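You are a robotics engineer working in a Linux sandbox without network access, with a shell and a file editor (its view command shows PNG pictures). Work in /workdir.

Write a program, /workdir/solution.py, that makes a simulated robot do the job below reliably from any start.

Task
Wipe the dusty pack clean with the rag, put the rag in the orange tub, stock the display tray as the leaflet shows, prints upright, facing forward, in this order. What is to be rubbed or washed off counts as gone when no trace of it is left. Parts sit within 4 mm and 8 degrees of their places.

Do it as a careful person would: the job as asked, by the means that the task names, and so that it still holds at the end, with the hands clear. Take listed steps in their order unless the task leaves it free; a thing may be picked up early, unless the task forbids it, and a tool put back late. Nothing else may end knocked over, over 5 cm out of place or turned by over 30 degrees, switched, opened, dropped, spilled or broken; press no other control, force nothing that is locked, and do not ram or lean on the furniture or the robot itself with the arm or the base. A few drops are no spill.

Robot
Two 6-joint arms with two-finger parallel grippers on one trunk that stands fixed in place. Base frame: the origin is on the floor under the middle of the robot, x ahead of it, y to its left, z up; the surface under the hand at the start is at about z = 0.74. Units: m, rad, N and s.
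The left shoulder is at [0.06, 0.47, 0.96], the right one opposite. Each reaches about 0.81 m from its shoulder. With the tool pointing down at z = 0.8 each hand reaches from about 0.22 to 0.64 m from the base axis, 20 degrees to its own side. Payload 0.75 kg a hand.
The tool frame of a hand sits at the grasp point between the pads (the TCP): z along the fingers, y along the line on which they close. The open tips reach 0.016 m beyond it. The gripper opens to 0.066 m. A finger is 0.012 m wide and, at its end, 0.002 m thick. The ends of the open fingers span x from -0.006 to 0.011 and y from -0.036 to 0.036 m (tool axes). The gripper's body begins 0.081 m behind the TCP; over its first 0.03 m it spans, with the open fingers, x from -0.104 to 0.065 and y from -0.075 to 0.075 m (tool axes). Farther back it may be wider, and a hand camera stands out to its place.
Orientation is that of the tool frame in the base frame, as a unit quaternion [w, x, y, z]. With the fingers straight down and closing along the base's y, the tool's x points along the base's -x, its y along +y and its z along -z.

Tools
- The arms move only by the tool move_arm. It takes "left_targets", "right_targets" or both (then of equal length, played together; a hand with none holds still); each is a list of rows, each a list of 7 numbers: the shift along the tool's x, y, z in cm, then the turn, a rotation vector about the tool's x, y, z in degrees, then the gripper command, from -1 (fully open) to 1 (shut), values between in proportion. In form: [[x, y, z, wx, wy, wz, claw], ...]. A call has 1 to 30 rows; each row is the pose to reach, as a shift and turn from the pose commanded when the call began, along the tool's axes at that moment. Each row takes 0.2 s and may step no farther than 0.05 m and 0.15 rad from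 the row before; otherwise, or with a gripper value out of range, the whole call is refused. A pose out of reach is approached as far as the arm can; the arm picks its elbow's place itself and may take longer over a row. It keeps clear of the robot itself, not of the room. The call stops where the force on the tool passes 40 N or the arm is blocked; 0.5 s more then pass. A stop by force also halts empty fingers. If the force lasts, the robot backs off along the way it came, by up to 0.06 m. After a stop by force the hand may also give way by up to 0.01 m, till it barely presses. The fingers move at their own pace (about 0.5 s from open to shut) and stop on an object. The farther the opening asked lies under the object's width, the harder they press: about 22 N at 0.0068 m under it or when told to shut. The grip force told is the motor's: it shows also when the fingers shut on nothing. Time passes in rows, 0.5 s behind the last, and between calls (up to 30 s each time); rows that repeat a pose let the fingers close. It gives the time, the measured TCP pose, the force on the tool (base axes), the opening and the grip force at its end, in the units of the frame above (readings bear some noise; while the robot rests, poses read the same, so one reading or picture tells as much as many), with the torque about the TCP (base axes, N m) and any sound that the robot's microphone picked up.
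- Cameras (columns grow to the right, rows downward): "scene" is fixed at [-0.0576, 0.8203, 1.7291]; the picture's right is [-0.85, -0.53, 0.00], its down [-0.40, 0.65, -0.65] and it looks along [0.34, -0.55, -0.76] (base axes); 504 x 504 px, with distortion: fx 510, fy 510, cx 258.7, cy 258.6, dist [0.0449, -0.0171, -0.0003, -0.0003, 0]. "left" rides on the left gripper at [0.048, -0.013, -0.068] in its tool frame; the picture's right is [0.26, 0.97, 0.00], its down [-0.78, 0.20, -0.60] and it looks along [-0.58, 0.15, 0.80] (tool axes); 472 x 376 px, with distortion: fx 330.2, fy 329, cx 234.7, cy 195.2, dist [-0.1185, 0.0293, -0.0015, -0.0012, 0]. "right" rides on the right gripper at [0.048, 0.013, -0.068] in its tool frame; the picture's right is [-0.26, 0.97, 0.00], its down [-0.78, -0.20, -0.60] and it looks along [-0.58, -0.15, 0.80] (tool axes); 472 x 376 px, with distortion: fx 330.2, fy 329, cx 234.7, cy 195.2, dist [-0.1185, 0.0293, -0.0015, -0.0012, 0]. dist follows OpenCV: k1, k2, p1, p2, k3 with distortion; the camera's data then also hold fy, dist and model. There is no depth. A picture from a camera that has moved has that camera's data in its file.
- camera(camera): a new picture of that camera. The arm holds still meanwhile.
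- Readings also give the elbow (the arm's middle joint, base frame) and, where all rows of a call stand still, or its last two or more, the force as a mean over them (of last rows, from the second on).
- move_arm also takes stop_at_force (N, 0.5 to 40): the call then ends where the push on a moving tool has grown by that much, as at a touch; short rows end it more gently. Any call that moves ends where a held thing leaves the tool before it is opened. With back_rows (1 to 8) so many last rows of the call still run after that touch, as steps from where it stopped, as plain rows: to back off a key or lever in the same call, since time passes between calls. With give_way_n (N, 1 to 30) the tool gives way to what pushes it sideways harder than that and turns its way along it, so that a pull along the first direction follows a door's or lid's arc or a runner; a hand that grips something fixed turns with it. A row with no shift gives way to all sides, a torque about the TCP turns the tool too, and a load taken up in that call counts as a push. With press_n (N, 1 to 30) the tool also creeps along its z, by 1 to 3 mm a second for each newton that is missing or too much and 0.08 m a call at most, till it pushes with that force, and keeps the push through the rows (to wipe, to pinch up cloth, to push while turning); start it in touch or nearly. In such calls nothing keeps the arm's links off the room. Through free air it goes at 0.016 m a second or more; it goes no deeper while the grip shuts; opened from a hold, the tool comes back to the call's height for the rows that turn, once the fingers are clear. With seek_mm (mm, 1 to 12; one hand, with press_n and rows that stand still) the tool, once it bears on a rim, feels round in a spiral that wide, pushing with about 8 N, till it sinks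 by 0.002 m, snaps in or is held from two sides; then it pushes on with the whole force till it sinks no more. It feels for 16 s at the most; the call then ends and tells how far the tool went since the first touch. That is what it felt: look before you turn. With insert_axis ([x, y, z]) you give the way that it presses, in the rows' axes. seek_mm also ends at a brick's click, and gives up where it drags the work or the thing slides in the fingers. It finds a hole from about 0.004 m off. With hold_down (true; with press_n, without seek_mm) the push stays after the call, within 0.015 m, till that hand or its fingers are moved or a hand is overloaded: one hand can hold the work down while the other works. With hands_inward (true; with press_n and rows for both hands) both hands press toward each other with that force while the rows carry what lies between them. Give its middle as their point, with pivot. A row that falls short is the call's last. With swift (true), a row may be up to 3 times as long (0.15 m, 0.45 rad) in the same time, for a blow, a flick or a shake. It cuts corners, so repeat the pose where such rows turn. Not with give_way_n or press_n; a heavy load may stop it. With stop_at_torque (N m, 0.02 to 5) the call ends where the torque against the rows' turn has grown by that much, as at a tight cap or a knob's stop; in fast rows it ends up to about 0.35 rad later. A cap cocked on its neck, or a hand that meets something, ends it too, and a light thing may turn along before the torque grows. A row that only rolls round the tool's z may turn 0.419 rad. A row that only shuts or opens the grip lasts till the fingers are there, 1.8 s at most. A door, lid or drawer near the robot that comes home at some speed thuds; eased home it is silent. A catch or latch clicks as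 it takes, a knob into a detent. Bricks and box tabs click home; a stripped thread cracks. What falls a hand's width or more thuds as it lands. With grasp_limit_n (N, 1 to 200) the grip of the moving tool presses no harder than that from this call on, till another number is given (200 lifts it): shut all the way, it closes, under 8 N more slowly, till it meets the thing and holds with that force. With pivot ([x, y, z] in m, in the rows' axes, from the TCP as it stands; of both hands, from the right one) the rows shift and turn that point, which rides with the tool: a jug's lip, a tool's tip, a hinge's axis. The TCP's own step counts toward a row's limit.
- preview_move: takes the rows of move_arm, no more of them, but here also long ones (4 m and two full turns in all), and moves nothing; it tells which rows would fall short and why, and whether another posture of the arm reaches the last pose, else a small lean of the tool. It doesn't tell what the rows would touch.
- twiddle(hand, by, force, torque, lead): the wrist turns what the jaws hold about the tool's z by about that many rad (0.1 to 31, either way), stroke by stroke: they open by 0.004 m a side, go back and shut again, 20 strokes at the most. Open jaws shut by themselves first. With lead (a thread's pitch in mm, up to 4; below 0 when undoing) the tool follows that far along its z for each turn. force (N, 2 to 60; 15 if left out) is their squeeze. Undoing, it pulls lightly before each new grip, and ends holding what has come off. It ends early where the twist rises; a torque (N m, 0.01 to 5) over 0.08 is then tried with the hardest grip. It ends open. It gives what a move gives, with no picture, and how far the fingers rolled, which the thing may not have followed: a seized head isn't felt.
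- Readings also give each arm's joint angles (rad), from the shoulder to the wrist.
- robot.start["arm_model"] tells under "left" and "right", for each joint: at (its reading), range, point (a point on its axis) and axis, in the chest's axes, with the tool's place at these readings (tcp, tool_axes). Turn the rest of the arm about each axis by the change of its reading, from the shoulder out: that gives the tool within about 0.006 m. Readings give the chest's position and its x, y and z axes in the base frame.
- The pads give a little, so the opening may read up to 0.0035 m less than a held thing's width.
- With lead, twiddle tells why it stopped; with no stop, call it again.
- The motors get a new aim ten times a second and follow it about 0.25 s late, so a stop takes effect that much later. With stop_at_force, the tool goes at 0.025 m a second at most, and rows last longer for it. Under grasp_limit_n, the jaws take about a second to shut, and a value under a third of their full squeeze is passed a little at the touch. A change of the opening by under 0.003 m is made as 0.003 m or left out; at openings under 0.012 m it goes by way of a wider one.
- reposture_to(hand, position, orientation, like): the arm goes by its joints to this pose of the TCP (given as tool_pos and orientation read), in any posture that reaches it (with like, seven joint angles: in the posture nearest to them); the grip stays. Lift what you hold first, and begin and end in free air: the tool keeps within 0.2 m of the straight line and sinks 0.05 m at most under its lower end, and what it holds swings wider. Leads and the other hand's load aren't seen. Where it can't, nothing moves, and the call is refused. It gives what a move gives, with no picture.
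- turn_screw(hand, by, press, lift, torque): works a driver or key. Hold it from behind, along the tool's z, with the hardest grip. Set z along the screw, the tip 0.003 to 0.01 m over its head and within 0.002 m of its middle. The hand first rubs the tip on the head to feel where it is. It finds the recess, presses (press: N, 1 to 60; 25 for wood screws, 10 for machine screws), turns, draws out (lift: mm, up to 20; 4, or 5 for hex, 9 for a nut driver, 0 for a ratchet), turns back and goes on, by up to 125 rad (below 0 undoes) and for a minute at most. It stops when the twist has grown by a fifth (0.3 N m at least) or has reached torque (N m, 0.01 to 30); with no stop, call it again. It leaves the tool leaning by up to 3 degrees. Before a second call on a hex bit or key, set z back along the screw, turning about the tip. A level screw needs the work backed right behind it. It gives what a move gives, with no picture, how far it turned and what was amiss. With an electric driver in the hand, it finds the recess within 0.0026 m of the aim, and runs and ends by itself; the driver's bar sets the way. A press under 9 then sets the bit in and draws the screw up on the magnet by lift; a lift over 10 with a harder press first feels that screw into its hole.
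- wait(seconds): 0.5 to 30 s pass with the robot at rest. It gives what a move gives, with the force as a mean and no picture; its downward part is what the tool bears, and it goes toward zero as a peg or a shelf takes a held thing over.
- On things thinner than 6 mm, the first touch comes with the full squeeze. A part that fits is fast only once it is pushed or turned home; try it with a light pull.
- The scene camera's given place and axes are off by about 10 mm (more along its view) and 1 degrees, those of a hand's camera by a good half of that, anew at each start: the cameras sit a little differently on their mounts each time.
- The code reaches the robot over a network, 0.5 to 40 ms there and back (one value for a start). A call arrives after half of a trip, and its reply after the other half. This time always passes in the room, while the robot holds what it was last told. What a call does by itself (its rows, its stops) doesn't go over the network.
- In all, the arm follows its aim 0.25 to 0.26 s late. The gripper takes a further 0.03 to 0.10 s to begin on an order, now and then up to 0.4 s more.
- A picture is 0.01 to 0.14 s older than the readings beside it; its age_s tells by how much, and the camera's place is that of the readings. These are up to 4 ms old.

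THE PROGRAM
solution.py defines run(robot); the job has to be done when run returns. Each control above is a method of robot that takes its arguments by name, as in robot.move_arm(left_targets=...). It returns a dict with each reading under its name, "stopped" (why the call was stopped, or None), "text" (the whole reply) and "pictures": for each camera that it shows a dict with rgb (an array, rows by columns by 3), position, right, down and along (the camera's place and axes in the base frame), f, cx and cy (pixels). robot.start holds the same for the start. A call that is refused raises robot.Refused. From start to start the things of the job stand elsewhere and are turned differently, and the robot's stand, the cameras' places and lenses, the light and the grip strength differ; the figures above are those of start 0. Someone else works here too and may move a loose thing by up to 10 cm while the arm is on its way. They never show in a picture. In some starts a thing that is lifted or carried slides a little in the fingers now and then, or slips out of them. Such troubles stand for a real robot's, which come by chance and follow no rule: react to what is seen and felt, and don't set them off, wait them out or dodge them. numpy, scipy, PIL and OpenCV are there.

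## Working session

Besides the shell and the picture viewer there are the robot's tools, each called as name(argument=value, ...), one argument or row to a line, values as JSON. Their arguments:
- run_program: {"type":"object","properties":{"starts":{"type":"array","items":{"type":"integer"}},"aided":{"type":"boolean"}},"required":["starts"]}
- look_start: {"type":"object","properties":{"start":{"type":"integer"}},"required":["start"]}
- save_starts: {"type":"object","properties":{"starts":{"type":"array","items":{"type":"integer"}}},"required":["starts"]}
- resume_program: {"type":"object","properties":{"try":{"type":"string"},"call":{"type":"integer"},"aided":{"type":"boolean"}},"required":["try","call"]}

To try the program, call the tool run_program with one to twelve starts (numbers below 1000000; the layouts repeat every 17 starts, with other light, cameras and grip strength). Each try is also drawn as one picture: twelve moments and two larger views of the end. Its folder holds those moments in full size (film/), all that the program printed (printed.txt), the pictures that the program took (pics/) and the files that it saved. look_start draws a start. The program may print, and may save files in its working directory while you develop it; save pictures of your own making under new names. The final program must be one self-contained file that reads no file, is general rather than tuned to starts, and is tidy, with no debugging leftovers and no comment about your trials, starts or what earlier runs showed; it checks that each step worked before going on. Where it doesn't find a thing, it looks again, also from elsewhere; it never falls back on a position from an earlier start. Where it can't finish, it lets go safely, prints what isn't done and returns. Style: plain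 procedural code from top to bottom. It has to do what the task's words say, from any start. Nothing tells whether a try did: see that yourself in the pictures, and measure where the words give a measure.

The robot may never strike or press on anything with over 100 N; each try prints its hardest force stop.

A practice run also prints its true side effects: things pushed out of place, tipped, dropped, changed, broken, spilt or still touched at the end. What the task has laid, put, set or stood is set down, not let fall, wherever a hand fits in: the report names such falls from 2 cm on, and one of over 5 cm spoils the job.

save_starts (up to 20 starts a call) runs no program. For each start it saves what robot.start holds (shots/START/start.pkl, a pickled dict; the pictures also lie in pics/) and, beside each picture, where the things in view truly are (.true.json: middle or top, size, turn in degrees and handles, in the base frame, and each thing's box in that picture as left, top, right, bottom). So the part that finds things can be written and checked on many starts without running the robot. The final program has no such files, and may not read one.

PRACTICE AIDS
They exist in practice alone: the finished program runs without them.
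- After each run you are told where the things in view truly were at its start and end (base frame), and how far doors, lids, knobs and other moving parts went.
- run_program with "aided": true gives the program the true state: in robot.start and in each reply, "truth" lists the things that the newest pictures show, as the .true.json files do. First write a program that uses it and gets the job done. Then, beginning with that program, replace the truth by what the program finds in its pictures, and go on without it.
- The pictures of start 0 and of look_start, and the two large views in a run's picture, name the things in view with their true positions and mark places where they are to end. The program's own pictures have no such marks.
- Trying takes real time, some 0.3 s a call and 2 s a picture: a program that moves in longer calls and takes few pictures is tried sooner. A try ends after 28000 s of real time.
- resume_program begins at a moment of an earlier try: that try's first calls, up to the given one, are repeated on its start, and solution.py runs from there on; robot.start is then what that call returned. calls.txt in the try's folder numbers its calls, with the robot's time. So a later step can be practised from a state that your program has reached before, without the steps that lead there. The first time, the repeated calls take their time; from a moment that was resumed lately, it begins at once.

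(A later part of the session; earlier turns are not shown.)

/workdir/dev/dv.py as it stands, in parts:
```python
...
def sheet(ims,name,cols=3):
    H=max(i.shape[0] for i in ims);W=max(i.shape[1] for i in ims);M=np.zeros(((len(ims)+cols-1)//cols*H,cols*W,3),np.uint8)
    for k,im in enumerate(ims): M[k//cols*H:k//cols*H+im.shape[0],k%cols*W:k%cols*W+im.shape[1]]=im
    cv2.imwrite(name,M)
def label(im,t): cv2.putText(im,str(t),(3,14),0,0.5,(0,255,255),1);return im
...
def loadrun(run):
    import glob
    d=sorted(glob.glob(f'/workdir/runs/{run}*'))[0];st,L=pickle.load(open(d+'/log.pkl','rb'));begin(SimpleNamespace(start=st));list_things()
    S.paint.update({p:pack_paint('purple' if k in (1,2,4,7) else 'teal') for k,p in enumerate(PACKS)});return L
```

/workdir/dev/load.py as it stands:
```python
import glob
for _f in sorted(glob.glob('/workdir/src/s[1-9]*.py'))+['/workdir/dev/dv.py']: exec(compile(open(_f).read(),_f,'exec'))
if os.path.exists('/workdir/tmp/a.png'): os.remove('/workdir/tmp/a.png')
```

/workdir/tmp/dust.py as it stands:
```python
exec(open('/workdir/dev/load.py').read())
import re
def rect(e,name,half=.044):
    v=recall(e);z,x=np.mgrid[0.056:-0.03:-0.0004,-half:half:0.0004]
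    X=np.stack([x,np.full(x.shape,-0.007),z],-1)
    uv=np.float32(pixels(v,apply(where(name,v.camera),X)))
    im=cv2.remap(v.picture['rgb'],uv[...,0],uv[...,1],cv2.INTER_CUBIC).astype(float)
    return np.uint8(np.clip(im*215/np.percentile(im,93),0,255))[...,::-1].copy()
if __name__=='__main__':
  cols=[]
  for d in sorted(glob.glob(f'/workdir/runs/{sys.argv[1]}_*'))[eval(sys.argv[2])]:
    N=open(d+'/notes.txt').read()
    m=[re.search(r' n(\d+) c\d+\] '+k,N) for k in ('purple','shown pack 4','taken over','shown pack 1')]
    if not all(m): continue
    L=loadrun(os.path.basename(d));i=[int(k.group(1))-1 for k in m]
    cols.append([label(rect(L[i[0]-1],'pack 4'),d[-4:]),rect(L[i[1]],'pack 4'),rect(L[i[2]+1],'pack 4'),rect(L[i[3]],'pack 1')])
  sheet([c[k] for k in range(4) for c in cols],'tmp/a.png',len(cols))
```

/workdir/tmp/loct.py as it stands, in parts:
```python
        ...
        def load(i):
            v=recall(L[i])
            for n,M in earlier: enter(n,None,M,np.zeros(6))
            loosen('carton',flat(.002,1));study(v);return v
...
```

```bash
cd /workdir && cat src/s5_find.py
```

```text
# ---------------------------------------------------------------- finding the things

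ANY_YAW, FACING = np.arange(0, 360, 7.5), np.arange(-135, -44, 3)
STANDING = {  # the hand that looks, from how far, yaws to try, turns that look alike, outline samples needed
    "tray": ("right", 0.33, ANY_YAW, (0, 90, 180, 270), 100),
    "blue rack": ("right", 0.28, ANY_YAW, (0, 180), 70),
    "purple rack": ("right", 0.28, ANY_YAW, (0, 180), 70),
    "block": ("right", 0.3, FACING, (0,), 25),
    "tub": ("left", 0.28, ANY_YAW[:12], (0,), 60),
    "carton": ("left", 0.33, np.arange(-130, -25, 1.5), (0,), 60),
}
PACKS = [f"pack {k}" for k in range(8)]
CARDS = {"sign": (90, 65, 100, 150), "purple ticket": (-100, 28, 25, 60),  # holder's x, half width, plate's bottom, top
         "blue ticket": (-20, 28, 25, 60)}
INK = {"purple": "purple", "blue": "teal", "sign": "sign"}
TABLE_MIDDLE, TABLE_HALF = (0.52, -0.11), (0.32, 0.6)
SWEEP = {"left": [(0.54, 0.2), (0.35, 0.3), (0.6, 0.42), (0.5, 0.0)],
         "right": [(0.32, -0.42), (0.45, -0.4), (0.48, -0.12), (0.58, -0.4), (0.45, -0.62), (0.33, -0.2)]}
LIKELY = 0.03
TRAY_FLOOR = 0.003
REVERSED = shift(y=0.0082) @ rz(np.pi)


def slot(k, x=0.0):
    """How a pack rests in the k-th slot from the front of a rack, or of the carton's lane at x."""
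    return shift(x, 0.036 * k - 0.0444, 0.0622) @ rx(-15.5 * DEG)


def holder(name):
    return shift(CARDS[name][0] / 1000, 0, 0.015)


def enter_in_block(name):
    enter(name, "block", holder(name), spread_of(0.0006, (2, 1, 1.5)))
    S.things[name].form = card_shape("sign" if name == "sign" else "cool", *CARDS[name][1:])


def list_things():
    """Enter every thing of the job with its shape, none of them found yet."""
    holders = [box(x - 12, x + 12, -4, 4, 12, 33) for x, *_ in CARDS.values()]
    forms = {"tray": tray_shape(), "tub": tub_shape(), "leaflet": leaflet_shape(),
             "blue rack": shape("blue", rack_parts()), "purple rack": shape("purple", rack_parts()),
             "block": shape(None, [], [box(-120, 120, -30, 30, 0, 12)] + holders),
             "carton": shape(None, [], rack_parts(-50) + rack_parts(50))}
    for name, form in forms.items():
        enter(name, None, on_table(*TABLE_MIDDLE, 0), np.zeros(6), form)
    for k, name in enumerate(PACKS):
        enter(name, "carton", slot(k % 4, 0.05 if k > 3 else -0.05),
              spread_of((0.001, 0.0007, 0.0003), (1, 0.3, 0.5)), pack_shape())
    for name, (_, *size) in CARDS.items():
        S.paint[name] = card_paint(*(("red", "yellow") if name == "sign" else (INK[name.split()[0]], "paper")), *size)
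        enter_in_block(name)
    for name in forms:
        mark(name, False)


def mark(root, known):
    for name, thing in S.things.items():
        if rides_with(name, root):
            thing.known = known


def members(root):
    """The parts of a thing, itself among them, whose outlines can be fitted."""
    return [name for name, thing in S.things.items() if rides_with(name, root) and thing.form and thing.form.outlined]


def held(hand):
    return [name for name in family(hand) if name not in fingers(hand)] + ["rag"] * (hand == "left" and S.rag_held)


def free_hand(hand):
    return OTHER[hand] if held(hand) else hand


def put(name, x, y, yaw, spread):
    """Stand a thing on the table, or a rack on the tray's floor."""
    M = on_table(x, y, yaw)
    in_tray = "rack" in name and (abs((inv(where("tray")) @ M)[:2, 3]) < 0.1).all()
    enter(name, None, M @ shift(z=TRAY_FLOOR * in_tray), spread)
    mark(name, True)


def middle_of(name):
    return np.mean([apply(where(member), S.things[member].form.middle) for member in members(name)], 0)


def seek(view, name, reach, yaws, cell):
    """The score, place and yaw of a standing thing's best match in a view."""
    if name == "carton":
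        return search(view, name, members(name), reach, yaws * DEG, 0.002)[0]
    return search(view, name, members(name)[:1], reach, yaws * DEG, cell)[0]


def guess(view, name, reach, yaws):
    """Move a lost thing to its likeliest place in this view; gives how likely that is."""
    score, x, y, yaw = seek(view, name, reach, yaws, 0.006)
    if score > LIKELY:
        put(name, x, y, yaw, flat(0.03, 10))
        mark(name, False)
    return score


def relock(view, name, reach, degrees):
    """Fit a standing thing that may have shifted and turned by so much."""
    memory, offsets = remember(), steps_to(reach, 0.002 if reach < 0.03 else 0.004)
    turns = [rz(angle) for angle in steps_to(degrees, 1.5 if reach < 0.03 else 3) * DEG]
    for D in best_matches(view, name, members(name), turns, grid(offsets, offsets, [0]), 0.002)[:2]:
        M = where(name) @ D
        put(name, *M[:2, 3], yaw_of(M), flat(0.004, 2))
        loosen(S.things[view.camera].parent or view.camera, spread_of(0.001, 0.2))
        for pack in set(members(name)) & set(PACKS):
            loosen(pack, spread_of((0.001, 0.0004, 0.0004), (0.6, 0.3, 0.4)))
        score = lock_on(view, name, members(name), STANDING[name][4] / 2, [7, 7, 5, 5, 3, 3, 3])
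        if score:
            return score
        restore(memory)
    return 0


def acquire(view, name, reach=0.15):
    """Seek a thing round its supposed place, and fit each of the poses that look alike."""
    _, _, yaws, alike, least = STANDING[name]
    if name == "tray" and len(members(name)) > 1:
        return relock(view, name, 0.12, 24)
    _, x, y, yaw = seek(view, name, reach, yaws, 0.003)
    memory, fits = remember(), []
    for turned in alike:
        put(name, x, y, yaw + turned * DEG, flat(0.04, 20))
        spans = [5, 5, 4, 4, 3, 3, 3] if name == "carton" else [14, 14, 10, 10, 7, 7, 5, 5, 3, 3, 3]
        fits.append((lock_on(view, name, members(name), least, spans) * agreement(view, members(name))[1] ** 2, remember()))
        restore(memory)
    score, fitted = max(fits, key=lambda fit: fit[0])
    if score:
        restore(fitted)
    return score


def look(hand, name, turned=0, dip=62, farther=1.0, target=None):
    """Aim a hand's camera at a thing, about along its bearing from the shoulder, and take a picture."""
    target = middle_of(name) if target is None else target
    bearing = np.arctan2(*(target - SHOULDER[hand])[1::-1])
    if name == "carton":
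        bearing, dip = 0.7 * wrap(yaw_of(where(name)) + np.pi / 2) + (0.8 if hand == "right" else -0.2), dip - 12
    distance = STANDING[name][1] * farther if name in STANDING else 0.28 * farther
    for more, steeper, scale in ((0, 0, 1), (0, -14, 1.1), (0, 15, 1), (25, -5, 1.1), (-25, -5, 1.1), (0, 27, 1.2), (0, -22, 1.4)):
        if aim_camera(hand, target, distance * scale, slant(bearing + (turned + more) * DEG, dip + steeper)):
            break
    return snap(hand)


def tell_front(hand, name):
    """A rack looks much the same from behind: look at it from the side until the lean of its fins is plain."""
    off = np.arctan2(*(middle_of(name) - SHOULDER[hand])[1::-1]) - yaw_of(where(name))
    lead = 0
    for turned in sorted((0, 25, -25, 50, -50), key=lambda turned: abs(turned) / 90 - min(abs(np.cos(off + turned * DEG)), 0.8)):
        view = look(hand, name, turned, 55)
        memory, here, fits = remember(), where(name), []
        for M in (here, here @ REVERSED):
            put(name, *M[:2, 3], yaw_of(M), flat(0.004, 2))
            loosen(hand, spread_of(0.001, 0.2))
            adjust(view, [name], [10, 7, 7, 5, 5, 3, 3, 3])
            count, share = agreement(view, [name])
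            fits.append((share * min(count / 100, 1), share, remember()))
            restore(memory)
        lead += (fits[0][1] - fits[1][1]) * min(fits[0][0], fits[1][0])
        _, share, fitted = fits[int(lead < 0)]
        if share > 0.8:
            restore(fitted)
            lead = abs(lead)
        note("front", name, turned, f"{fits[0][1]:.2f} {fits[1][1]:.2f} {lead:.2f}")
        if lead > 0.12:
            return


def find(name):
    """Find a standing thing afresh: where it was last seen, by the scene camera, or by sweeping the table."""
    hand, yaws, before = free_hand(STANDING[name][0]), STANDING[name][2], where(name)
    hints = ["last seen"] * (name in S.home) + ["scene"] * (name not in ("block", "carton")) + SWEEP[hand]
    if where(hand)[2, 3] < TABLE + 0.2:
        park(hand)
    S.floor = TABLE + 0.15
    try:
        for hint in hints:
            mark(name, False)
            if hint != "last seen":
                put(name, *(TABLE_MIDDLE if hint == "scene" else hint), -np.pi / 2, flat(0.1, 30))
                mark(name, False)
                view = snap("scene") if hint == "scene" else look(hand, name, 0, 66, 1.3, np.array([*hint, 0.8]))
                if guess(view, name, TABLE_HALF if hint == "scene" else 0.3, yaws) < LIKELY:
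                    continue
            for turned in (0, -30, 30):
                view = look(hand, name, turned)
                if acquire(view, name):
                    study(view, [name])
                    if "rack" in name:
                        tell_front(hand, name)
                    S.home[name] = where(name) @ inv(before) @ S.home.get(name, before)
                    return
                if guess(view, name, 0.2, yaws) < LIKELY:
                    break
    finally:
        S.floor = TABLE + 0.15 * (not all(S.things[other].known for other in STANDING))
    put(name, *before[:2, 3], yaw_of(before), flat(0.03, 10))
    mark(name, False)
    raise Trouble(f"the {name} is nowhere to be seen")


def study(view, skip=()):
    """Fit all standing things that show; gives the names of those that fit."""
    return [name for name in STANDING if name in skip or (S.things[name].known and S.things[name].parent is None
            and lock_on(view, name, members(name), STANDING[name][4] / 2))]


def check(name, hand=None, turned=0, dip=62):
    """Look at a standing thing, and find it again if it is no longer where it was."""
    if not members(name):
        return
    view = look(hand or free_hand(STANDING[name][0]), name, turned, dip)
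    if lock_on(view, name, members(name), STANDING[name][4] / 2) or relock(view, name, 0.016, 7):
        study(view, [name])
    else:
        find(name)


def find_leaflet(view):
    mark("leaflet", guess(view, "leaflet", TABLE_HALF, FACING) > 0.4)


def mount_camera(hand, pictures):
    """Find from the fingers how a hand's camera sits; they alone are dark in all its pictures."""
    view = view_of(hand, {**pictures[-1], "rgb": np.max([picture["rgb"] for picture in pictures], 0)})
    enter(view.camera, hand, S.mount[hand], np.zeros(6))
    shifts = grid(steps_to(0.027, 0.0015), steps_to(0.018, 0.0015), steps_to(0.027, 0.003))
    D = best_matches(view, hand, fingers(hand), [np.eye(4)], shifts, 0.001)[0]
    enter(view.camera, hand, inv(D) @ S.mount[hand], spread_of((0.004, 0.004, 0.008), 0.4))
    adjust(view, fingers(hand), [14, 14, 10, 7, 5, 4, 3, 3])
    return agreement(view, fingers(hand))[1] > 0.9


def calibrate():
    """Learn how the hands' cameras sit."""
    start = S.robot.start
    S.floor = TABLE + 0.15
    find_leaflet(view_of("scene", start["pictures"]["scene"]))
    for hand in SIDE:
        take_control(hand)
    for hand in SIDE:
        pictures = [start["pictures"][hand]]
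        for turned in (25, -25, 50):
            travel(hand, resting(hand) @ rz(turned * DEG))
            pictures.append(snap(hand).picture)
            if mount_camera(hand, pictures):
                break


def survey():
    """Learn where everything stands, and by that how the joints are off."""
    for name in [name for name in STANDING if not S.things[name].known]:
        if name == "carton":
            park("right")
            for turned, dip in ((0, 55), (-35, 48), (30, 48)):
                check("tray", "left", turned, dip)
        find(name)
        check(name, turned=30, dip=52)
    park("left")
    view = snap("scene")
    if study(view):
        find_leaflet(view)
    S.home = {name: where(name) for name in STANDING}
```

View /workdir/tmp/a.png

```text
The path /workdir/tmp/a.png does not exist. Please provide a valid path.
```

```bash
cd /workdir && cat > tmp/dust4.py <<'E'
exec(open('/workdir/tmp/dust.py').read().split("if __name__")[0])
rows=[]
for r in sys.argv[1:]:
    L=loadrun(r);I=[i for i,e in enumerate(L) if e['tag'].startswith('see_dust')]
    row=[label(rect(L[i],'pack 4'),f'{r[-4:]} {i}') for i in I+[len(L)-1]]
    rows.append(row+[row[0]*0]*(8-len(row)))
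sheet(sum(rows,[]),'tmp/a.png',8)
E
python3 tmp/dust4.py 027_start2019 027_start2008 027_start1031 027_start2013 027_start1042 027_start1027
```

```text
(no output)
```

View /workdir/tmp/a.png

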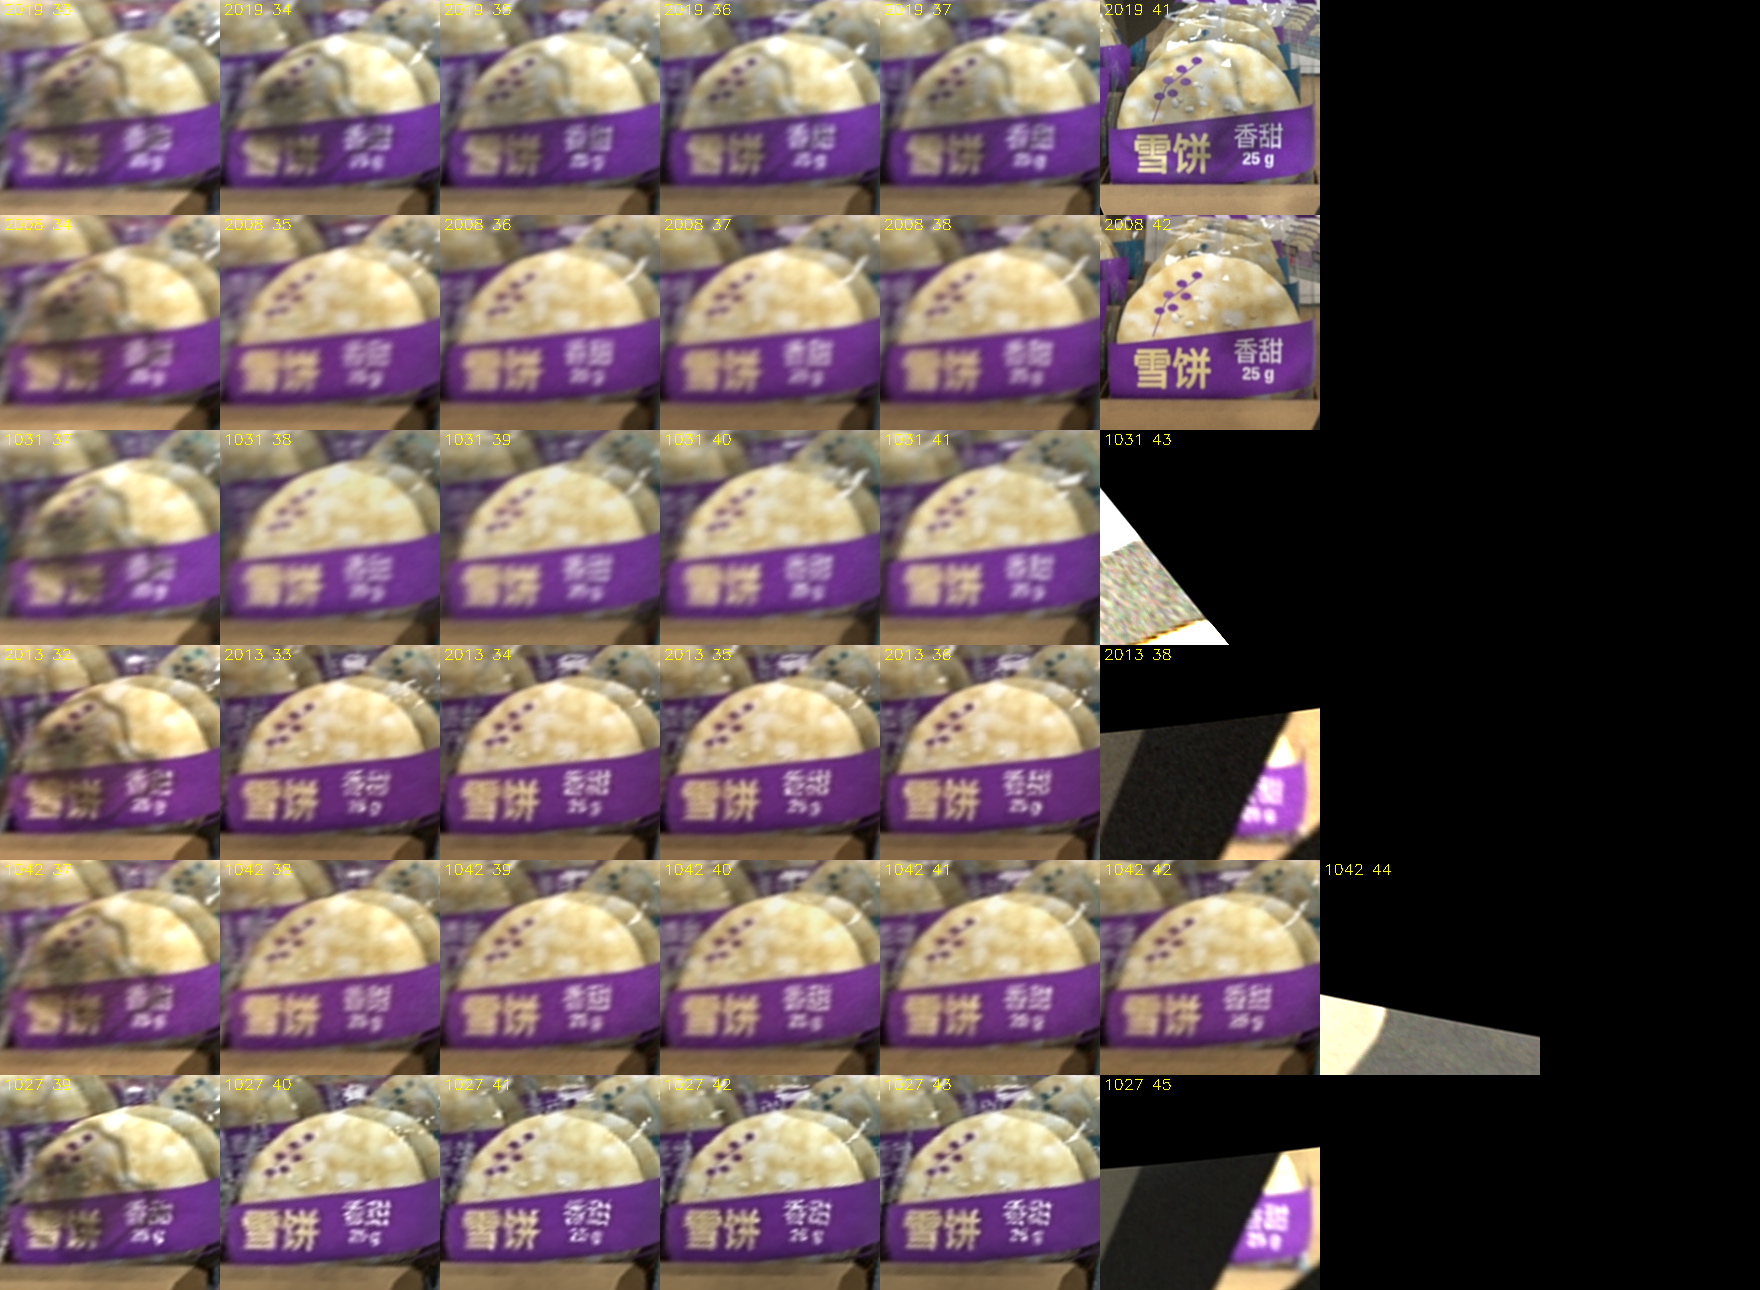

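```bash
cd /workdir && cat > tmp/rg.py <<'E'
exec(open('/workdir/dev/load.py').read())
ims=[]
for r in sys.argv[1:]:
    L=loadrun(r);I=[i for i,e in enumerate(L) if e['tag'].startswith('see_dust')]
    for i in [I[0]-3,I[0],I[1],I[-1]]:
        im=L[i]['picture']['rgb'][::-1,::-1,::-1]
        ims.append(label(np.ascontiguousarray(im),f'{r[-4:]} {i}'))
sheet(ims,'tmp/a.png',4)
E
python3 tmp/rg.py 027_start2019 027_start2008 027_start2013; ls runs/027_start2019 runs/027_start2019/film; sed -n 60,100p runs/027_start2019/calls.txt | cut -c1-200
```

```text
runs/027_start2019:
calls.txt
film
film.png
log.pkl
notes.txt
pics
printed.txt
solution.py

runs/027_start2019/film:
00_0s.png
01_17s.png
02_25s.png
03_44s.png
04_60s.png
05_85s.png
06_97s.png
07_111s.png
08_137s.png
09_173s.png
10_204s.png
11_224s.png
60 99.8 s camera
61 102.2 s move_arm
62 102.2 s camera
63 103.6 s move_arm
64 103.6 s camera
65 104.5 s move_arm
66 105.5 s move_arm
67 107.2 s move_arm
68 110.7 s move_arm
69 114.7 s move_arm
70 118.8 s move_arm
71 118.8 s camera
72 121.2 s move_arm
73 127.8 s move_arm
74 132.5 s move_arm
75 133.8 s move_arm
76 133.9 s camera
77 137.0 s move_arm
78 143.6 s move_arm
79 148.3 s move_arm
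80 149.7 s move_arm
81 149.8 s camera
82 151.7 s move_arm
83 158.3 s move_arm
84 162.8 s move_arm
85 164.1 s move_arm
86 164.2 s camera
87 166.3 s move_arm
88 172.9 s move_arm
89 177.6 s move_arm
90 178.9 s move_arm
91 179.0 s camera
92 179.5 s camera
93 184.2 s move_arm
94 187.8 s move_arm
95 188.9 s move_arm
96 190.8 s move_arm
97 193.0 s move_arm
98 193.0 s camera
99 203.6 s wait
100 214.2 s wait
```

View /workdir/tmp/a.png

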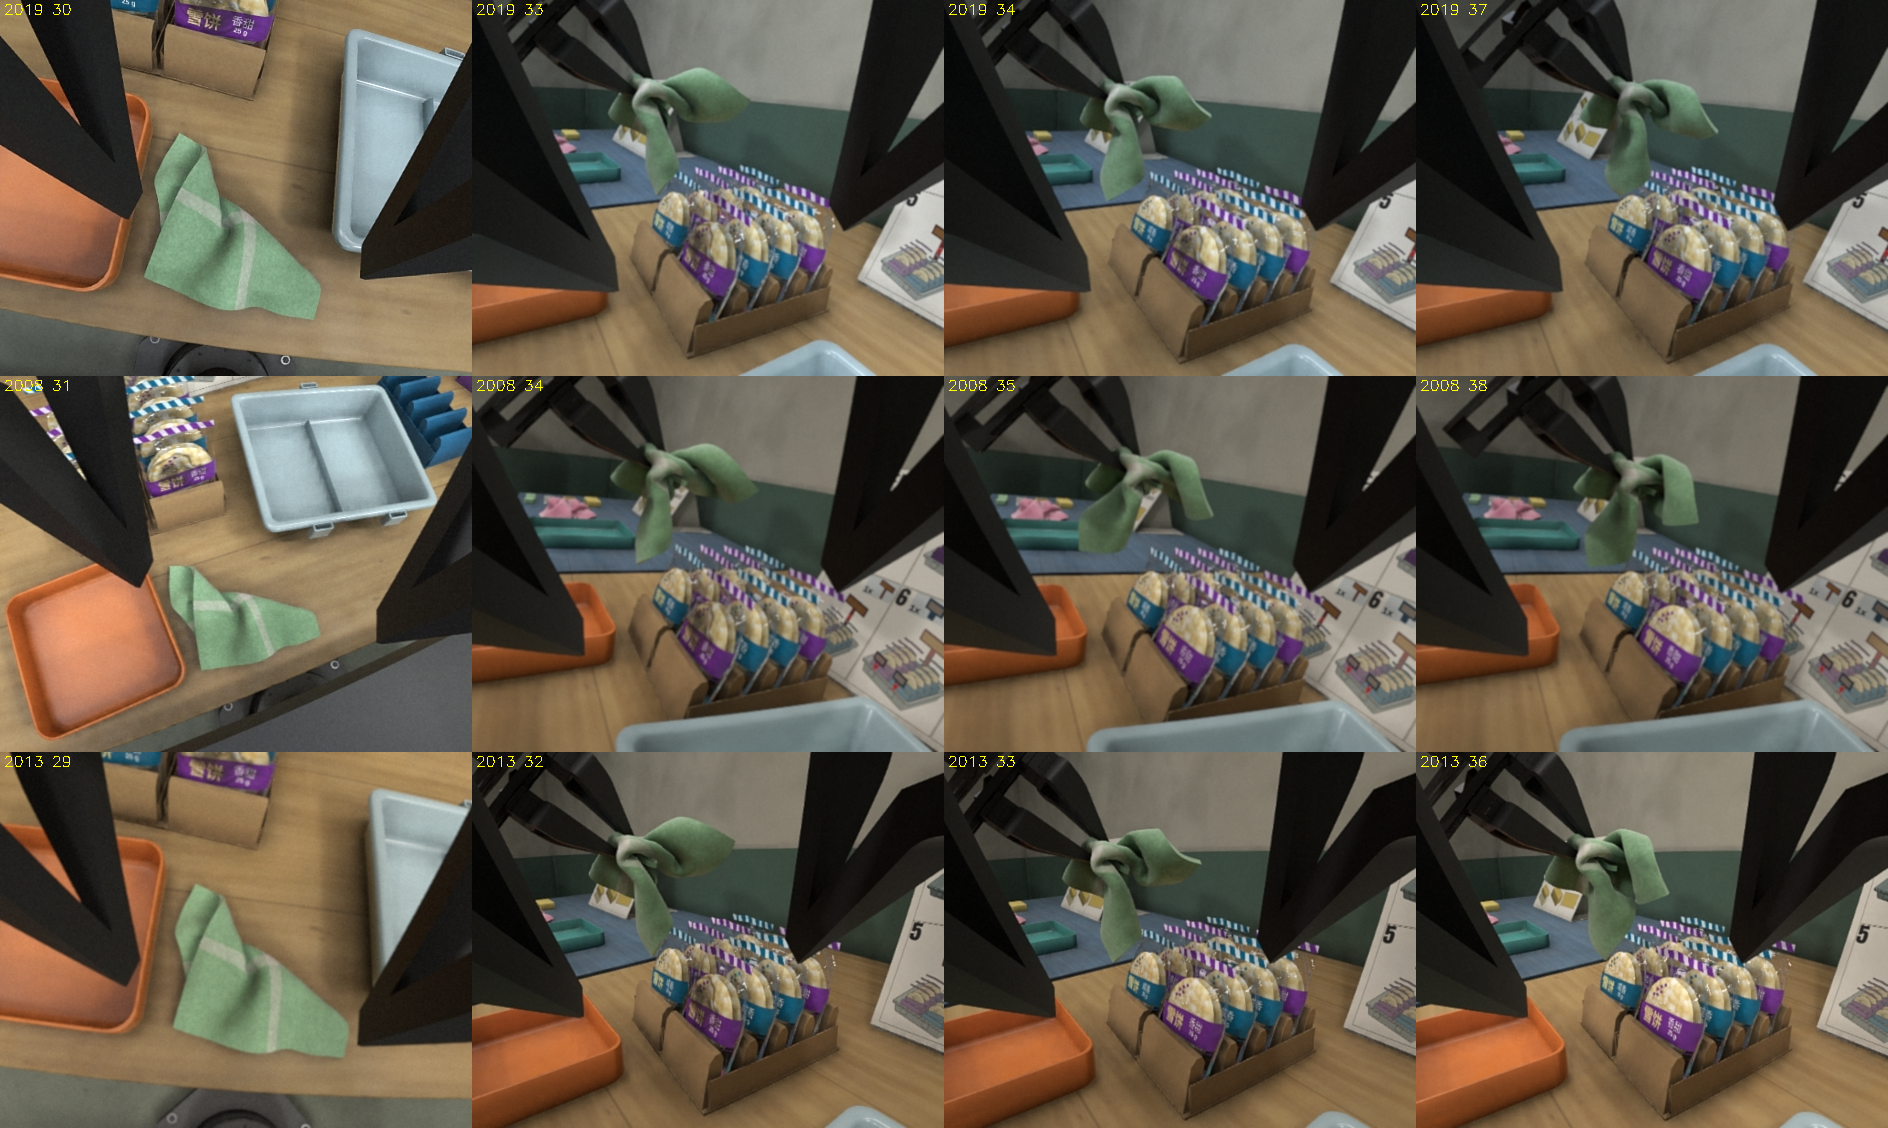

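```bash
cd /workdir; for d in runs/0{1,2}*; do if grep -q wiped $d/notes.txt 2>/dev/null; then echo -n "${d:5} "; grep wiped $d/notes.txt | sed -E 's/.*wiped ([^|]*)\|.*/\1;/' | tr -d '\n'; echo; fi; done | cut -c1-220
```

```text
019_start0 0.47699999809265137 7.8 ;0.4560000002384186 10.9 ;0.9860000014305115 5.6 ;0.8090000152587891 4.9 ;1.0490000247955322 0.6 ;0.19099999964237213 0.8 ;0.6729999780654907 1.1 ;0.5289999842643738 4.3 ;0.111000001430
019_start5 1.3220000267028809 12.1 ;1.1829999685287476 12.4 ;0.921999990940094 12.5 ;0.6949999928474426 14.3 ;0.8709999918937683 7.4 ;0.12600000202655792 3.8 ;0.1120000034570694 4.6 ;0.10300000011920929 0.8 ;0.0920000001
020_start1003 12.0 0.269 0.269 5.1 ;15.1 0.092 0.312 8.6 ;21.8 0.079 0.317 2.5 ;22.3 0.101 0.320 0.0 ;
020_start1010 12.0 0.236 0.236 0 ;8.5 0.119 0.286 0 ;5.0 0.172 0.172 2.5 ;5.5 0.206 0.304 2.5 ;6.0 0.060 0.308 7.6 ;11.6 0.095 0.238 0.3 ;9.9 0.057 0.233 0.5 ;
026_start2006 12.0 0.232 0.232 3.1 ;13.1 0.151 0.272 6.8 ;17.9 0.124 0.333 3.8 ;19.7 0.060 0.358 0.1 ;
026_start2009 12.0 0.277 0.277 2.3 ;12.3 0.072 0.305 3.4 ;13.7 0.072 0.338 5.6 ;17.2 0.057 0.369 0.2 ;
026_start2010 12.0 0.307 0.307 3.6 ;13.6 0.301 0.297 7.5 ;19.1 0.103 0.294 2.3 ;19.4 0.065 0.265 2.1 ;
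026_start2011 12.0 0.297 0.297 2.6 ;12.6 0.308 0.366 3.4 ;14.0 0.413 0.205 7.3 ;19.3 0.125 0.239 1.7 ;19.0 0.061 0.248 0.2 ;
026_start2013 12.0 0.150 0.150 12.9 ;22.9 0.306 0.245 0.2 ;21.1 0.175 0.213 3.1 ;22.2 0.194 0.248 0.3 ;20.5 0.181 0.169 2.8 ;21.3 0.122 0.229 0 ;19.3 0.207 0.295 0.1 ;17.4 0.158 0.275 0.8 ;16.2 0.239 0.296 9.5 ;
026_start2014 12.0 0.316 0.316 4.7 ;14.7 0.083 0.351 3.2 ;15.9 0.076 0.361 7.3 ;21.2 0.169 0.414 0.2 ;19.4 0.091 0.408 0.0 ;
026_start2015 12.0 0.218 0.218 3.3 ;13.3 0.055 0.239 1.6 ;12.9 0.047 0.260 4.0 ;14.9 0.053 0.257 1.4 ;
026_start2017 12.0 0.273 0.273 3.2 ;13.2 0.082 0.306 2.2 ;13.5 0.083 0.344 8.3 ;19.7 0.172 0.373 0 ;17.7 0.055 0.321 0.2 ;
026_start2021 12.0 0.285 0.285 4.0 ;14.0 0.110 0.237 4.3 ;16.4 0.070 0.217 7.4 ;21.7 0.299 0.396 0.2 ;20.0 0.212 0.335 0.1 ;18.1 0.091 0.323 0.1 ;
026_start2022 12.0 0.248 0.248 2.6 ;12.6 0.061 0.276 2.9 ;13.5 0.053 0.293 5.6 ;17.1 0.089 0.343 2.4 ;
027_start1020 14.0 0.390 0.390 1.7 ;12.2 0.064 0.427 11.9 ;22.1 0.030 0.409 0.2 ;20.4 0.017 0.402 0.1 ;18.5 0.016 0.404 0.4 ;
027_start1027 14.0 0.418 0.418 4.7 ;16.7 0.054 0.413 10.6 ;25.3 0.052 0.389 0.1 ;23.5 0.018 0.396 0.2 ;
027_start1029 14.0 0.414 0.414 3.7 ;15.7 0.059 0.424 11.5 ;25.2 0.042 0.430 0.4 ;23.6 0.022 0.432 0.3 ;
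027_start1031 14.0 0.394 0.394 2.5 ;14.5 0.030 0.388 3.1 ;15.6 0.031 0.397 3.8 ;17.4 0.019 0.399 2.9 ;
027_start1042 14.0 0.383 0.383 1.5 ;12.0 0.053 0.351 8.9 ;18.9 0.015 0.359 0.1 ;17.0 0.034 0.346 3.2 ;18.2 0.014 0.348 0.5 ;
027_start2008 14.0 0.355 0.355 5.0 ;17.0 0.055 0.334 11.5 ;26.6 0.023 0.325 0.5 ;25.0 0.008 0.321 0.0 ;
027_start2013 14.0 0.398 0.398 6.1 ;18.1 0.045 0.379 3.1 ;19.2 0.011 0.382 0.5 ;17.7 0.015 0.385 1.0 ;
027_start2019 14.0 0.097 0.097 14.0 ;26.0 0.153 0.183 0 ;24.0 0.042 0.184 9.1 ;31.1 0.031 0.170 0.2 ;
027_start2021 14.0 0.378 0.378 0.5 ;11.0 0.061 0.408 11.0 ;20.0 0.052 0.414 0.3 ;18.2 0.031 0.406 4.6 ;20.9 0.011 0.410 0.3 ;
```

```bash
cd /workdir && cat src/s6_grip.py src/s9_run.py
```

```text
# ---------------------------------------------------------------- ways to take hold

TIP = np.array([0.0035, 0, 0.016])
REACH = 0.594
LANES = {"purple": -0.052, "blue": 0.052}


def grasp(point, lean=0, pitch=0, flip=0):
    """A tool pose, in a thing's frame, with the fingertips at that point and closing along its y.

    The hand leans so many degrees to the thing's right, and pitches so many to its front."""
    return pose(point) @ rx(pitch * DEG) @ ry(lean * DEG) @ DOWN @ rz(flip * np.pi) @ pose(-TIP)


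def rack_grasps():
    """Across two neighbouring fins."""
    return [(abs(lean) / 50 + abs(pitch + 4) / 25, grasp((0, y, 0.039), lean, pitch, flip))
            for y in (-0.016, 0.02) for lean in range(-50, 51, 10) for pitch in (4, -4, -14) for flip in (0, 1)]


def pack_grasps(hand):
    """By the upper corner on the hand's own side, which leaves the other corner to the other hand."""
    side = -SIDE[hand]
    return [(abs(lean - 35) / 30 + (pitch / 16) ** 2, grasp((0.016 * side, 0, 0.032), lean * side, pitch, flip))
            for lean in (25, 35, 45, 55, 62) for pitch in (0, 8, 15, 22) for flip in (0, 1)]


def card_grasps(name):
    top = CARDS[name][-1] / 1000
    aside = 0.03 * (name == "sign")
    return [(abs(lean) / 50, grasp((aside * np.sin(lean * DEG), 0, top - 0.018), lean, 0, flip))
            for lean in range(-30, 61, 10) for flip in (0, 1)]


def any_pinches(name):
    """By the faces of a pack or a card, from all round."""
    if name in PACKS:
        spots = [(x, z, np.arctan2(2 * x, z)) for x, z in grid((-0.016, 0, 0.016), (-0.032, 0, 0.032)) if x or z]
    else:
        half, bottom, top = np.array(CARDS[name][1:]) / 1000
        spots = [(0, top - 0.018, 0), (0, min(0.6 * bottom, 0.025), np.pi)]
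        spots += [(side * (half - 0.016), (bottom + top) / 2, side * np.pi / 2) for side in (-1, 1)]
    return [(abs(lean) / 40 + (pitch / 16) ** 2, shift(x, 0, z) @ ry(outward) @ grasp((0, 0, 0), lean, pitch, flip))
            for x, z, outward in spots for lean in (-40, -20, 0, 20, 40) for flip in (0, 1)
            for pitch in ((0, -12, 12, -22, 22) if name in PACKS else (0,))]


def edge_grasps(name):
    """Across the plate or the stem of a lying card, from its front or its back."""
    half, bottom, top = np.array(CARDS[name][1:]) / 1000
    level = (bottom + top) / 2
    spots = [(1.0, side * 0.68 * half, level, 0) for side in (-1, 1)]
    spots += [(0.3 - z, 0, z, 90) for z in (0.085, 0.06, 0.035, 0.012)] if name == "sign" else [
        (0, 0, level, 90), (0.5, 0, 0.011, 90)]
    return [(cost + abs(lean) / 8, shift(x, 0, z) @ ry(turned * DEG) @ grasp((0, 0, 0), lean, pitch, flip))
            for cost, x, z, turned in spots for pitch in (-90, 90) for lean in (0, -12, 12) for flip in (0, 1)]


def thickness(name, G):
    """How thick a flat thing is between the fingertips of that grasp."""
    point, across = apply(G, TIP) * (1, 0, 1), G[:3, 1]
    return 0.2 - sum(first_hits(S.things[name].form.solid, point + 0.1 * way, -way[None])[0] for way in (across, -across))


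def rim_grasps():
    """On the tray's rim, along its flaring wall and away from its sockets."""
    sides = ((0.098, (0,)), (0.112, (-0.07, 0, 0.07)), (0.098, (-0.07, 0.07)), (0.112, (-0.07, 0, 0.07)))
    places = [rz(k * np.pi / 2) @ shift(x, -reach) for k, (reach, spots) in enumerate(sides) for x in spots]
    return [(abs(lean) / 50 + norm(place[:2, 3]) * 10, place @ grasp((0, 0, 0.034), lean, 13, flip))
            for place in places for lean in (-30, -15, 0, 15, 30, 45) for flip in (0, 1)]


def fin_grasps():
    """Across the two front fins of the carton's left lane."""
    return [(abs(lean) / 100 + abs(pitch + 4) / 25 + abs(x) * 10, grasp((x, -0.052, 0.039), lean, pitch, flip))
            for x in (-0.06, -0.075) for lean in range(-65, -30, 10) for pitch in (4, -4, -14) for flip in (0, 1)]


def burden(hand, poses):
    """The worst strain over tool poses; infinite if one is out of reach."""
    worst = 0
    for M in poses:
        q = angles_for(hand, M)
        if q is None:
            return np.inf
        worst = max(worst, strain(q))
    return worst


def room(hand, poses, opening, around):
    points = hand_points(hand, opening, False)
    return min(clearance(hand, angles_for(hand, M), points, around, 0.008) for M in poses)


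def ranked(hand, grasps, places, opening, skip=()):
    """The grasps that serve at all these poses of a thing, the best first."""
    around = obstacles(hand, skip, False)
    options = [(cost + burden(hand, [M @ G for M in places]), G) for cost, G in grasps]
    for cost, G in sorted(options, key=lambda option: option[0]):
        if cost < np.inf and room(hand, [M @ G for M in places], opening, around) > 0.008:
            yield G


def choose(hand, name, grasps, places, opening, skip=()):
    for G in ranked(hand, grasps, places, opening, [name, *skip]):
        return G
    raise Trouble(f"the {hand} hand has no way to hold the {name}")


# ---------------------------------------------------------------- taking, watching and letting go

def root_of(name):
    parent = S.things[name].parent
    return name if parent is None else root_of(parent)


def confirm(view, name, reach=0.008, degrees=3):
    """Fit a thing at rest; break off where the view shows that a standing one has been moved by more than so much."""
    if name not in STANDING:
        return lock_on(view, name, [name], 20) > 0
    loosen(name, flat(0.0005, 0.3))
    least = STANDING[name][4] / 2
    if lock_on(view, name, members(name), least) or (name == "tray" and lock_on(view, name, [name], least)):
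        return True
    count, share = agreement(view, members(name))
    if count >= least and (share > 0.7 or relock(view, name, reach, degrees)):
        return True
    if count >= least and share < 0.3:
        raise Moved(name)
    return False


def refit(view, name, pivot, least=30):
    """Fit a thing that may have slid or turned about a point, in the plane of the pads."""
    if lock_on(view, name, [name], least) or holds_true(view, [name], least):
        return True
    if name in STANDING:  # a rack's fins are all alike, so most of it has to show
        least = 90
    turns = [pose(pivot) @ rx(tilt) @ ry(angle) @ pose(-pivot) for tilt, angle in grid(steps_to(16, 8), steps_to(39, 3)) * DEG]
    slides = grid(steps_to(0.014, 0.0028), [0], steps_to(0.02, 0.0028))
    memory = remember()
    for D in best_matches(view, name, [name], turns, slides, 0.0017)[:5]:
        thing = S.things[name]
        enter(name, thing.parent, where(name, thing.parent) @ D, spread_of((0.004, 0.003, 0.004), (5, 4, 5)))
        if lock_on(view, name, [name], least, [10, 10, 7, 7, 5, 5, 3, 3, 3]):
            return True
        restore(memory)
    return False


def pinch_point(name, hand):
    return apply(where(hand, name), TIP)


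def loosen_about(name, point, distance, degrees):
    A, at = adjoint(pose(point)), S.things[name].at
    S.P[at, at] += A @ np.diag(spread_of(distance, degrees) ** 2) @ A.T


def unsettle(name, hand, distance, degrees):
    """A held thing may have shifted and turned about the fingertips."""
    loosen_about(name, pinch_point(name, hand), distance, degrees)


def face(hand, M, point, flatter=0):
    """Turn the hand's camera to a point in the frame M, from its front and the hand's own side.

    Goes from one standpoint to the next as long as it is asked to."""
    standpoints = [(35, 32, 0.25), (10, 32, 0.25), (50, 32, 0.25), (20, 42, 0.25), (35, 45, 0.27), (60, 25, 0.25),
                   (50, 45, 0.29), (0, 42, 0.25), (-20, 40, 0.25), (-45, 35, 0.27),
                   (45, 28, 0.33), (25, 28, 0.33), (60, 28, 0.34), (45, 22, 0.42), (30, 22, 0.42)]
    for aside, dip, distance in standpoints:
        if aim_camera(hand, apply(M, point), distance, slant(yaw_of(M) + (90 - SIDE[hand] * aside) * DEG, dip - flatter)):
            yield snap(hand)


def inspect(name, hand, views):
    """Measure, from the next standpoint that serves, how a thing sits in the fingers."""
    for _, view in zip(range(4), views):
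        if refit(view, name, pinch_point(name, hand)):
            return view
    raise Trouble(f"the {name} is not seen in the {hand} hand")


def close_on(hand, name, G, force, entry, camera=None):
    """Move in round a thing and grip it; look and true up at the entry pose, where the fingers pass its edge."""
    glide(hand, [where(name) @ entry])
    if camera:
        confirm(snap(camera), root_of(name))
    settle(hand, where(name) @ entry, TIP, 0.0015, 2)
    glide(hand, [where(name) @ G], 0.04)
    settle(hand, where(name) @ G, TIP, 0.0015, 1)
    return pinch(hand, force)


def seize(name, hand, G, degrees):
    """From now on the thing rides with the fingers, which have centred it between them."""
    across = np.eye(3)[abs(G[:3, 1]).argmax()]
    aside = across * (across @ (pinch_point(name, hand) - apply(G, TIP)))
    enter(name, hand, where(name, hand) @ pose(aside), np.zeros(6))
    unsettle(name, hand, (0.0015, 0.0005, 0.0015), degrees)


def tool_for(name, hand, M):
    """The tool pose that brings the held thing to M."""
    return M @ where(hand, name)


def bring(name, hand, M, point, speed=0.05, within=0.0008, tries=3):
    """Move a held thing straight to M, and true up one of its points."""
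    glide(hand, [tool_for(name, hand, M)], speed)
    return settle(hand, tool_for(name, hand, M), apply(where(name, hand), point), within, tries)


def let_go(name, hand, parent, opening, rise):
    set_grip(hand, opening)
    hand_to(name, parent, spread_of(0.001, 1.5))
    glide(hand, [where(name) @ shift(z=rise) @ where(hand, name)])


# ---------------------------------------------------------------- sliding the tray and the carton within reach

SLIDING = {"tray": ("right", rim_grasps, 0.03), "carton": ("left", fin_grasps, 0.064)}


def gap_round(name, M, around):
    """The least distance of a thing at M from the obstacles."""
    X, least = apply(M, S.things[name].form.skin[::3]), np.inf
    for into, form in around:
        local = apply(into, X)
        local = local[norm(local - form.middle, axis=1) < form.radius + 0.03]
        if len(local):
            least = min(least, (form.solid[..., :3] @ local.T + form.solid[..., 3:]).max(1).min())
    return least


def way_to(name, goal):
    return [between(where(name), goal, share) for share in np.linspace(0, 1, 7)]


def slide(name, goal):
    """Drag a standing thing over the table, then see where it is."""
    hand, grasps, opening = SLIDING[name]
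    here, back, around = where(name), shift(z=-0.07), obstacles(hand, arms=False)
    grasps = [(cost, G) for cost, G in grasps() if burden(hand, [here @ G, here @ G @ back, goal @ G @ back]) < np.inf
              and room(hand, [here @ G, here @ G @ back], opening, around) > 0.008]
    G = choose(hand, name, grasps, way_to(name, goal), opening, family(name))
    travel(hand, here @ G @ back, opening)
    confirm(snap(hand), name)
    width = close_on(hand, name, G, 24, G @ shift(z=-0.032), hand)
    note("slide", name, width, show(G), show(inv(here) @ goal))
    if width > 0.002:
        glide(hand, [M @ G for M in way_to(name, goal)[1:]], 0.03)
    M = where(hand) @ inv(G)
    put(name, *M[:2, 3], yaw_of(M), flat(0.006, 4))
    set_grip(hand, opening)
    glide(hand, [where(hand) @ back])
    park(hand)
    check(name, hand)
    note("slid", show(inv(goal) @ where(name)))


def stretch(hand, M, tools):
    """How far from the shoulder the wrist is at the farthest of these tool poses on a thing at M."""
    return norm(apply(M, np.array(tools)[:, :3] @ (0, 0, -HAND, 1)) - SHOULDER[hand], axis=1).max()


def bring_within_reach(name, tools):
    """Slide and turn a thing as little as will do for the hand to reach these tool poses on it."""
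    hand = SLIDING[name][0]
    if stretch(hand, where(name), tools) < REACH:
        return
    check(name, hand)
    here, around, options = where(name), obstacles(hand, family(name), False)[0], []
    for dx, dy, angle in np.mgrid[-0.07:0.031:0.01, -0.07:0.071:0.01, -51:52:3].reshape(3, -1).T:
        M = shift(dx, dy) @ here @ rz(angle * DEG)
        options.append((max(stretch(hand, M, tools) - REACH + 0.016, 0) * 100 + (np.hypot(dx, dy) / 0.08) ** 2 + (angle / 50) ** 2, M))
    for _, M in sorted(options, key=lambda option: option[0]):
        if all(gap_round(name, step, around) > 0.012 for step in way_to(name, M)[:1:-1]):
            slide(name, M)
            if stretch(hand, where(name), tools) > max(REACH, stretch(hand, M, tools) + 0.01):
                raise Trouble(f"the {name} has not followed")
            return
    raise Trouble(f"there is no room to move the {name}")


def put_back(name):
    """Slide a thing back to where it stood at first, unless it is close to that."""
    def astray():
        d = nudge_of(inv(S.home[name]) @ where(name))
        return norm(d[:3]) > 0.03 or norm(d[3:]) > 20 * DEG

    if astray():
        slide(name, S.home[name])
        if astray():
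            raise Trouble(f"the {name} is not back in its place")


# ---------------------------------------------------------------- the job

def take_note_of(trouble):
    """Forget the place of whatever the trouble has shown to be elsewhere."""
    names = held(trouble.args[0]) if isinstance(trouble, Dropped) else trouble.args * isinstance(trouble, (Moved, Lost))
    for name in names:
        if name == "rag":
            S.rag_held = False
            continue
        note("forget", name, show(where(name)))
        hand_to(name, None, np.zeros(6))
        mark(name, False)
        if name in STANDING:
            S.things[name].pose = on_table(*where(name)[:2, 3], yaw_of(where(name)))
        elif name in CARDS:
            S.things[name].form = card_shape(INK[name.split()[0]], *CARDS[name][1:])


def lift_clear(hand):
    """Take the rag out of the cameras' way; draw any other held thing out of its slot, if it is in one."""
    name = held(hand)[0]
    if name == "rag":
        follow(hand, line(hand, pose((0, 0, max(TABLE + 0.22 - where(hand)[2, 3], 0))) @ where(hand), 0.1) or [])
        park(hand)
    elif clearance(hand, S.goal[hand], hand_points(hand, S.opening[hand]), obstacles(hand)) < 0.004:
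        up = where(name)[:3, 2] if where(name)[2, 2] > 0.9 else np.array([0, 0, 1])
        follow(hand, line(hand, pose(0.05 * up) @ where(hand), 0.04) or [])


def recover():
    """Take the hands out from among the things, and find again all that has been seen before and is missing."""
    for hand in sorted(SIDE, key=lambda hand: bool(held(hand))):
        (lift_clear if held(hand) else withdraw)(hand)
    for name in S.home:
        if not S.things[name].known:
            find(name)
    for name in PACKS + list(CARDS):
        if S.things[name].parent is None and not S.things[name].known:
            locate(name)


def attempt(step, *arguments):
    """Do a step; after trouble, sort things out and go on from where they are. Gives whether it got done."""
    troubles = []
    while len(troubles) < 12 and max(map(troubles.count, troubles), default=0) < 4:
        try:
            if troubles:
                recover()
            step(*arguments)
            return True
        except (Trouble, S.robot.Refused, np.linalg.LinAlgError) as trouble:
            troubles.append(f"{type(trouble).__name__}: {trouble}")
            print(f"{step.__name__}: {troubles[-1]}")
            take_note_of(trouble)
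    return False


def set_down(hand):
    """Lower what a hand holds to a free spot of the table, as flat as the hand allows, and let go."""
    name, options = held(hand)[0], []
    G, middle = where(hand, name), S.things[name].form.middle
    points, around = hand_points(hand, S.opening[hand]), obstacles(hand)
    tilts = (0, -50, 50, -90, 90) if name in S.paint else (0,)
    for x, y, yaw, tilt in grid(np.arange(0.42, 0.65, 0.04), np.arange(-0.54, 0.42, 0.05), np.arange(0, 360, 45), tilts):
        M = on_table(x, y, yaw * DEG) @ rx(tilt * DEG)
        M = shift(z=TABLE + 0.002 - apply(M @ G, points)[:, 2].min()) @ M
        options.append((apply(M, middle)[2] + norm((M - where(hand))[:2, 3]) / 20, M @ G))
    for _, tool in sorted(options, key=lambda option: option[0]):
        above = shift(z=0.12) @ tool
        if burden(hand, [tool, above]) < 1 and clearance(hand, angles_for(hand, tool), points, around) > 0.0015:
            travel(hand, above)
            glide(hand, [shift(z=-0.003) @ tool], 0.04)
            set_grip(hand, S.wide[hand])
            take_note_of(Dropped(hand))
            return
    raise Trouble(f"there is no free spot for the {name}")


def clear_hands():
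    """Lay down whatever is still held, and park both hands."""
    if len(S.home) == len(STANDING):
        S.floor = TABLE
        for name in STANDING:
            mark(name, True)
    for hand in sorted(SIDE, key=lambda hand: bool(held(hand))):
        try:
            if held(hand):
                lift_clear(hand)
            if held(hand) == ["rag"]:
                put_rag_away()
            elif held(hand):
                set_down(hand)
            withdraw(hand)
        except (Trouble, S.robot.Refused) as trouble:
            print(f"The {hand} hand is not clear: {trouble}")


def run(robot):
    begin(robot)
    list_things()
    job = [("look round", calibrate), ("find the things", survey), ("tell the packs apart", sort_packs),
           ("wipe the dusty pack", wipe), ("put the rag in the tub", put_rag_away), ("draw the tray near", draw_tray_near)]
    job += [(f"set the {colour} rack", set_rack, colour) for colour in LANES]
    job += [(f"stock {colour} pack {k + 1}", stock_pack, colour, k) for colour in LANES for k in range(4)]
    job.insert(-1, ("put the carton back", put_back, "carton"))
    job += [("plug in the sign", plug_card, "sign"), ("put the tray back", put_back, "tray")]
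    job += [(f"plug in the {colour} ticket", plug_card, colour + " ticket") for colour in LANES]
    undone = []
    while job:
        words, step, *arguments = job.pop(0)
        if not attempt(step, *arguments):
            undone.append(words)
            if step is not put_back:
                break
    clear_hands()
    undone += [words for words, *_ in job]
    print("Not done: " + ", ".join(undone) if undone else "The job is done.")
```

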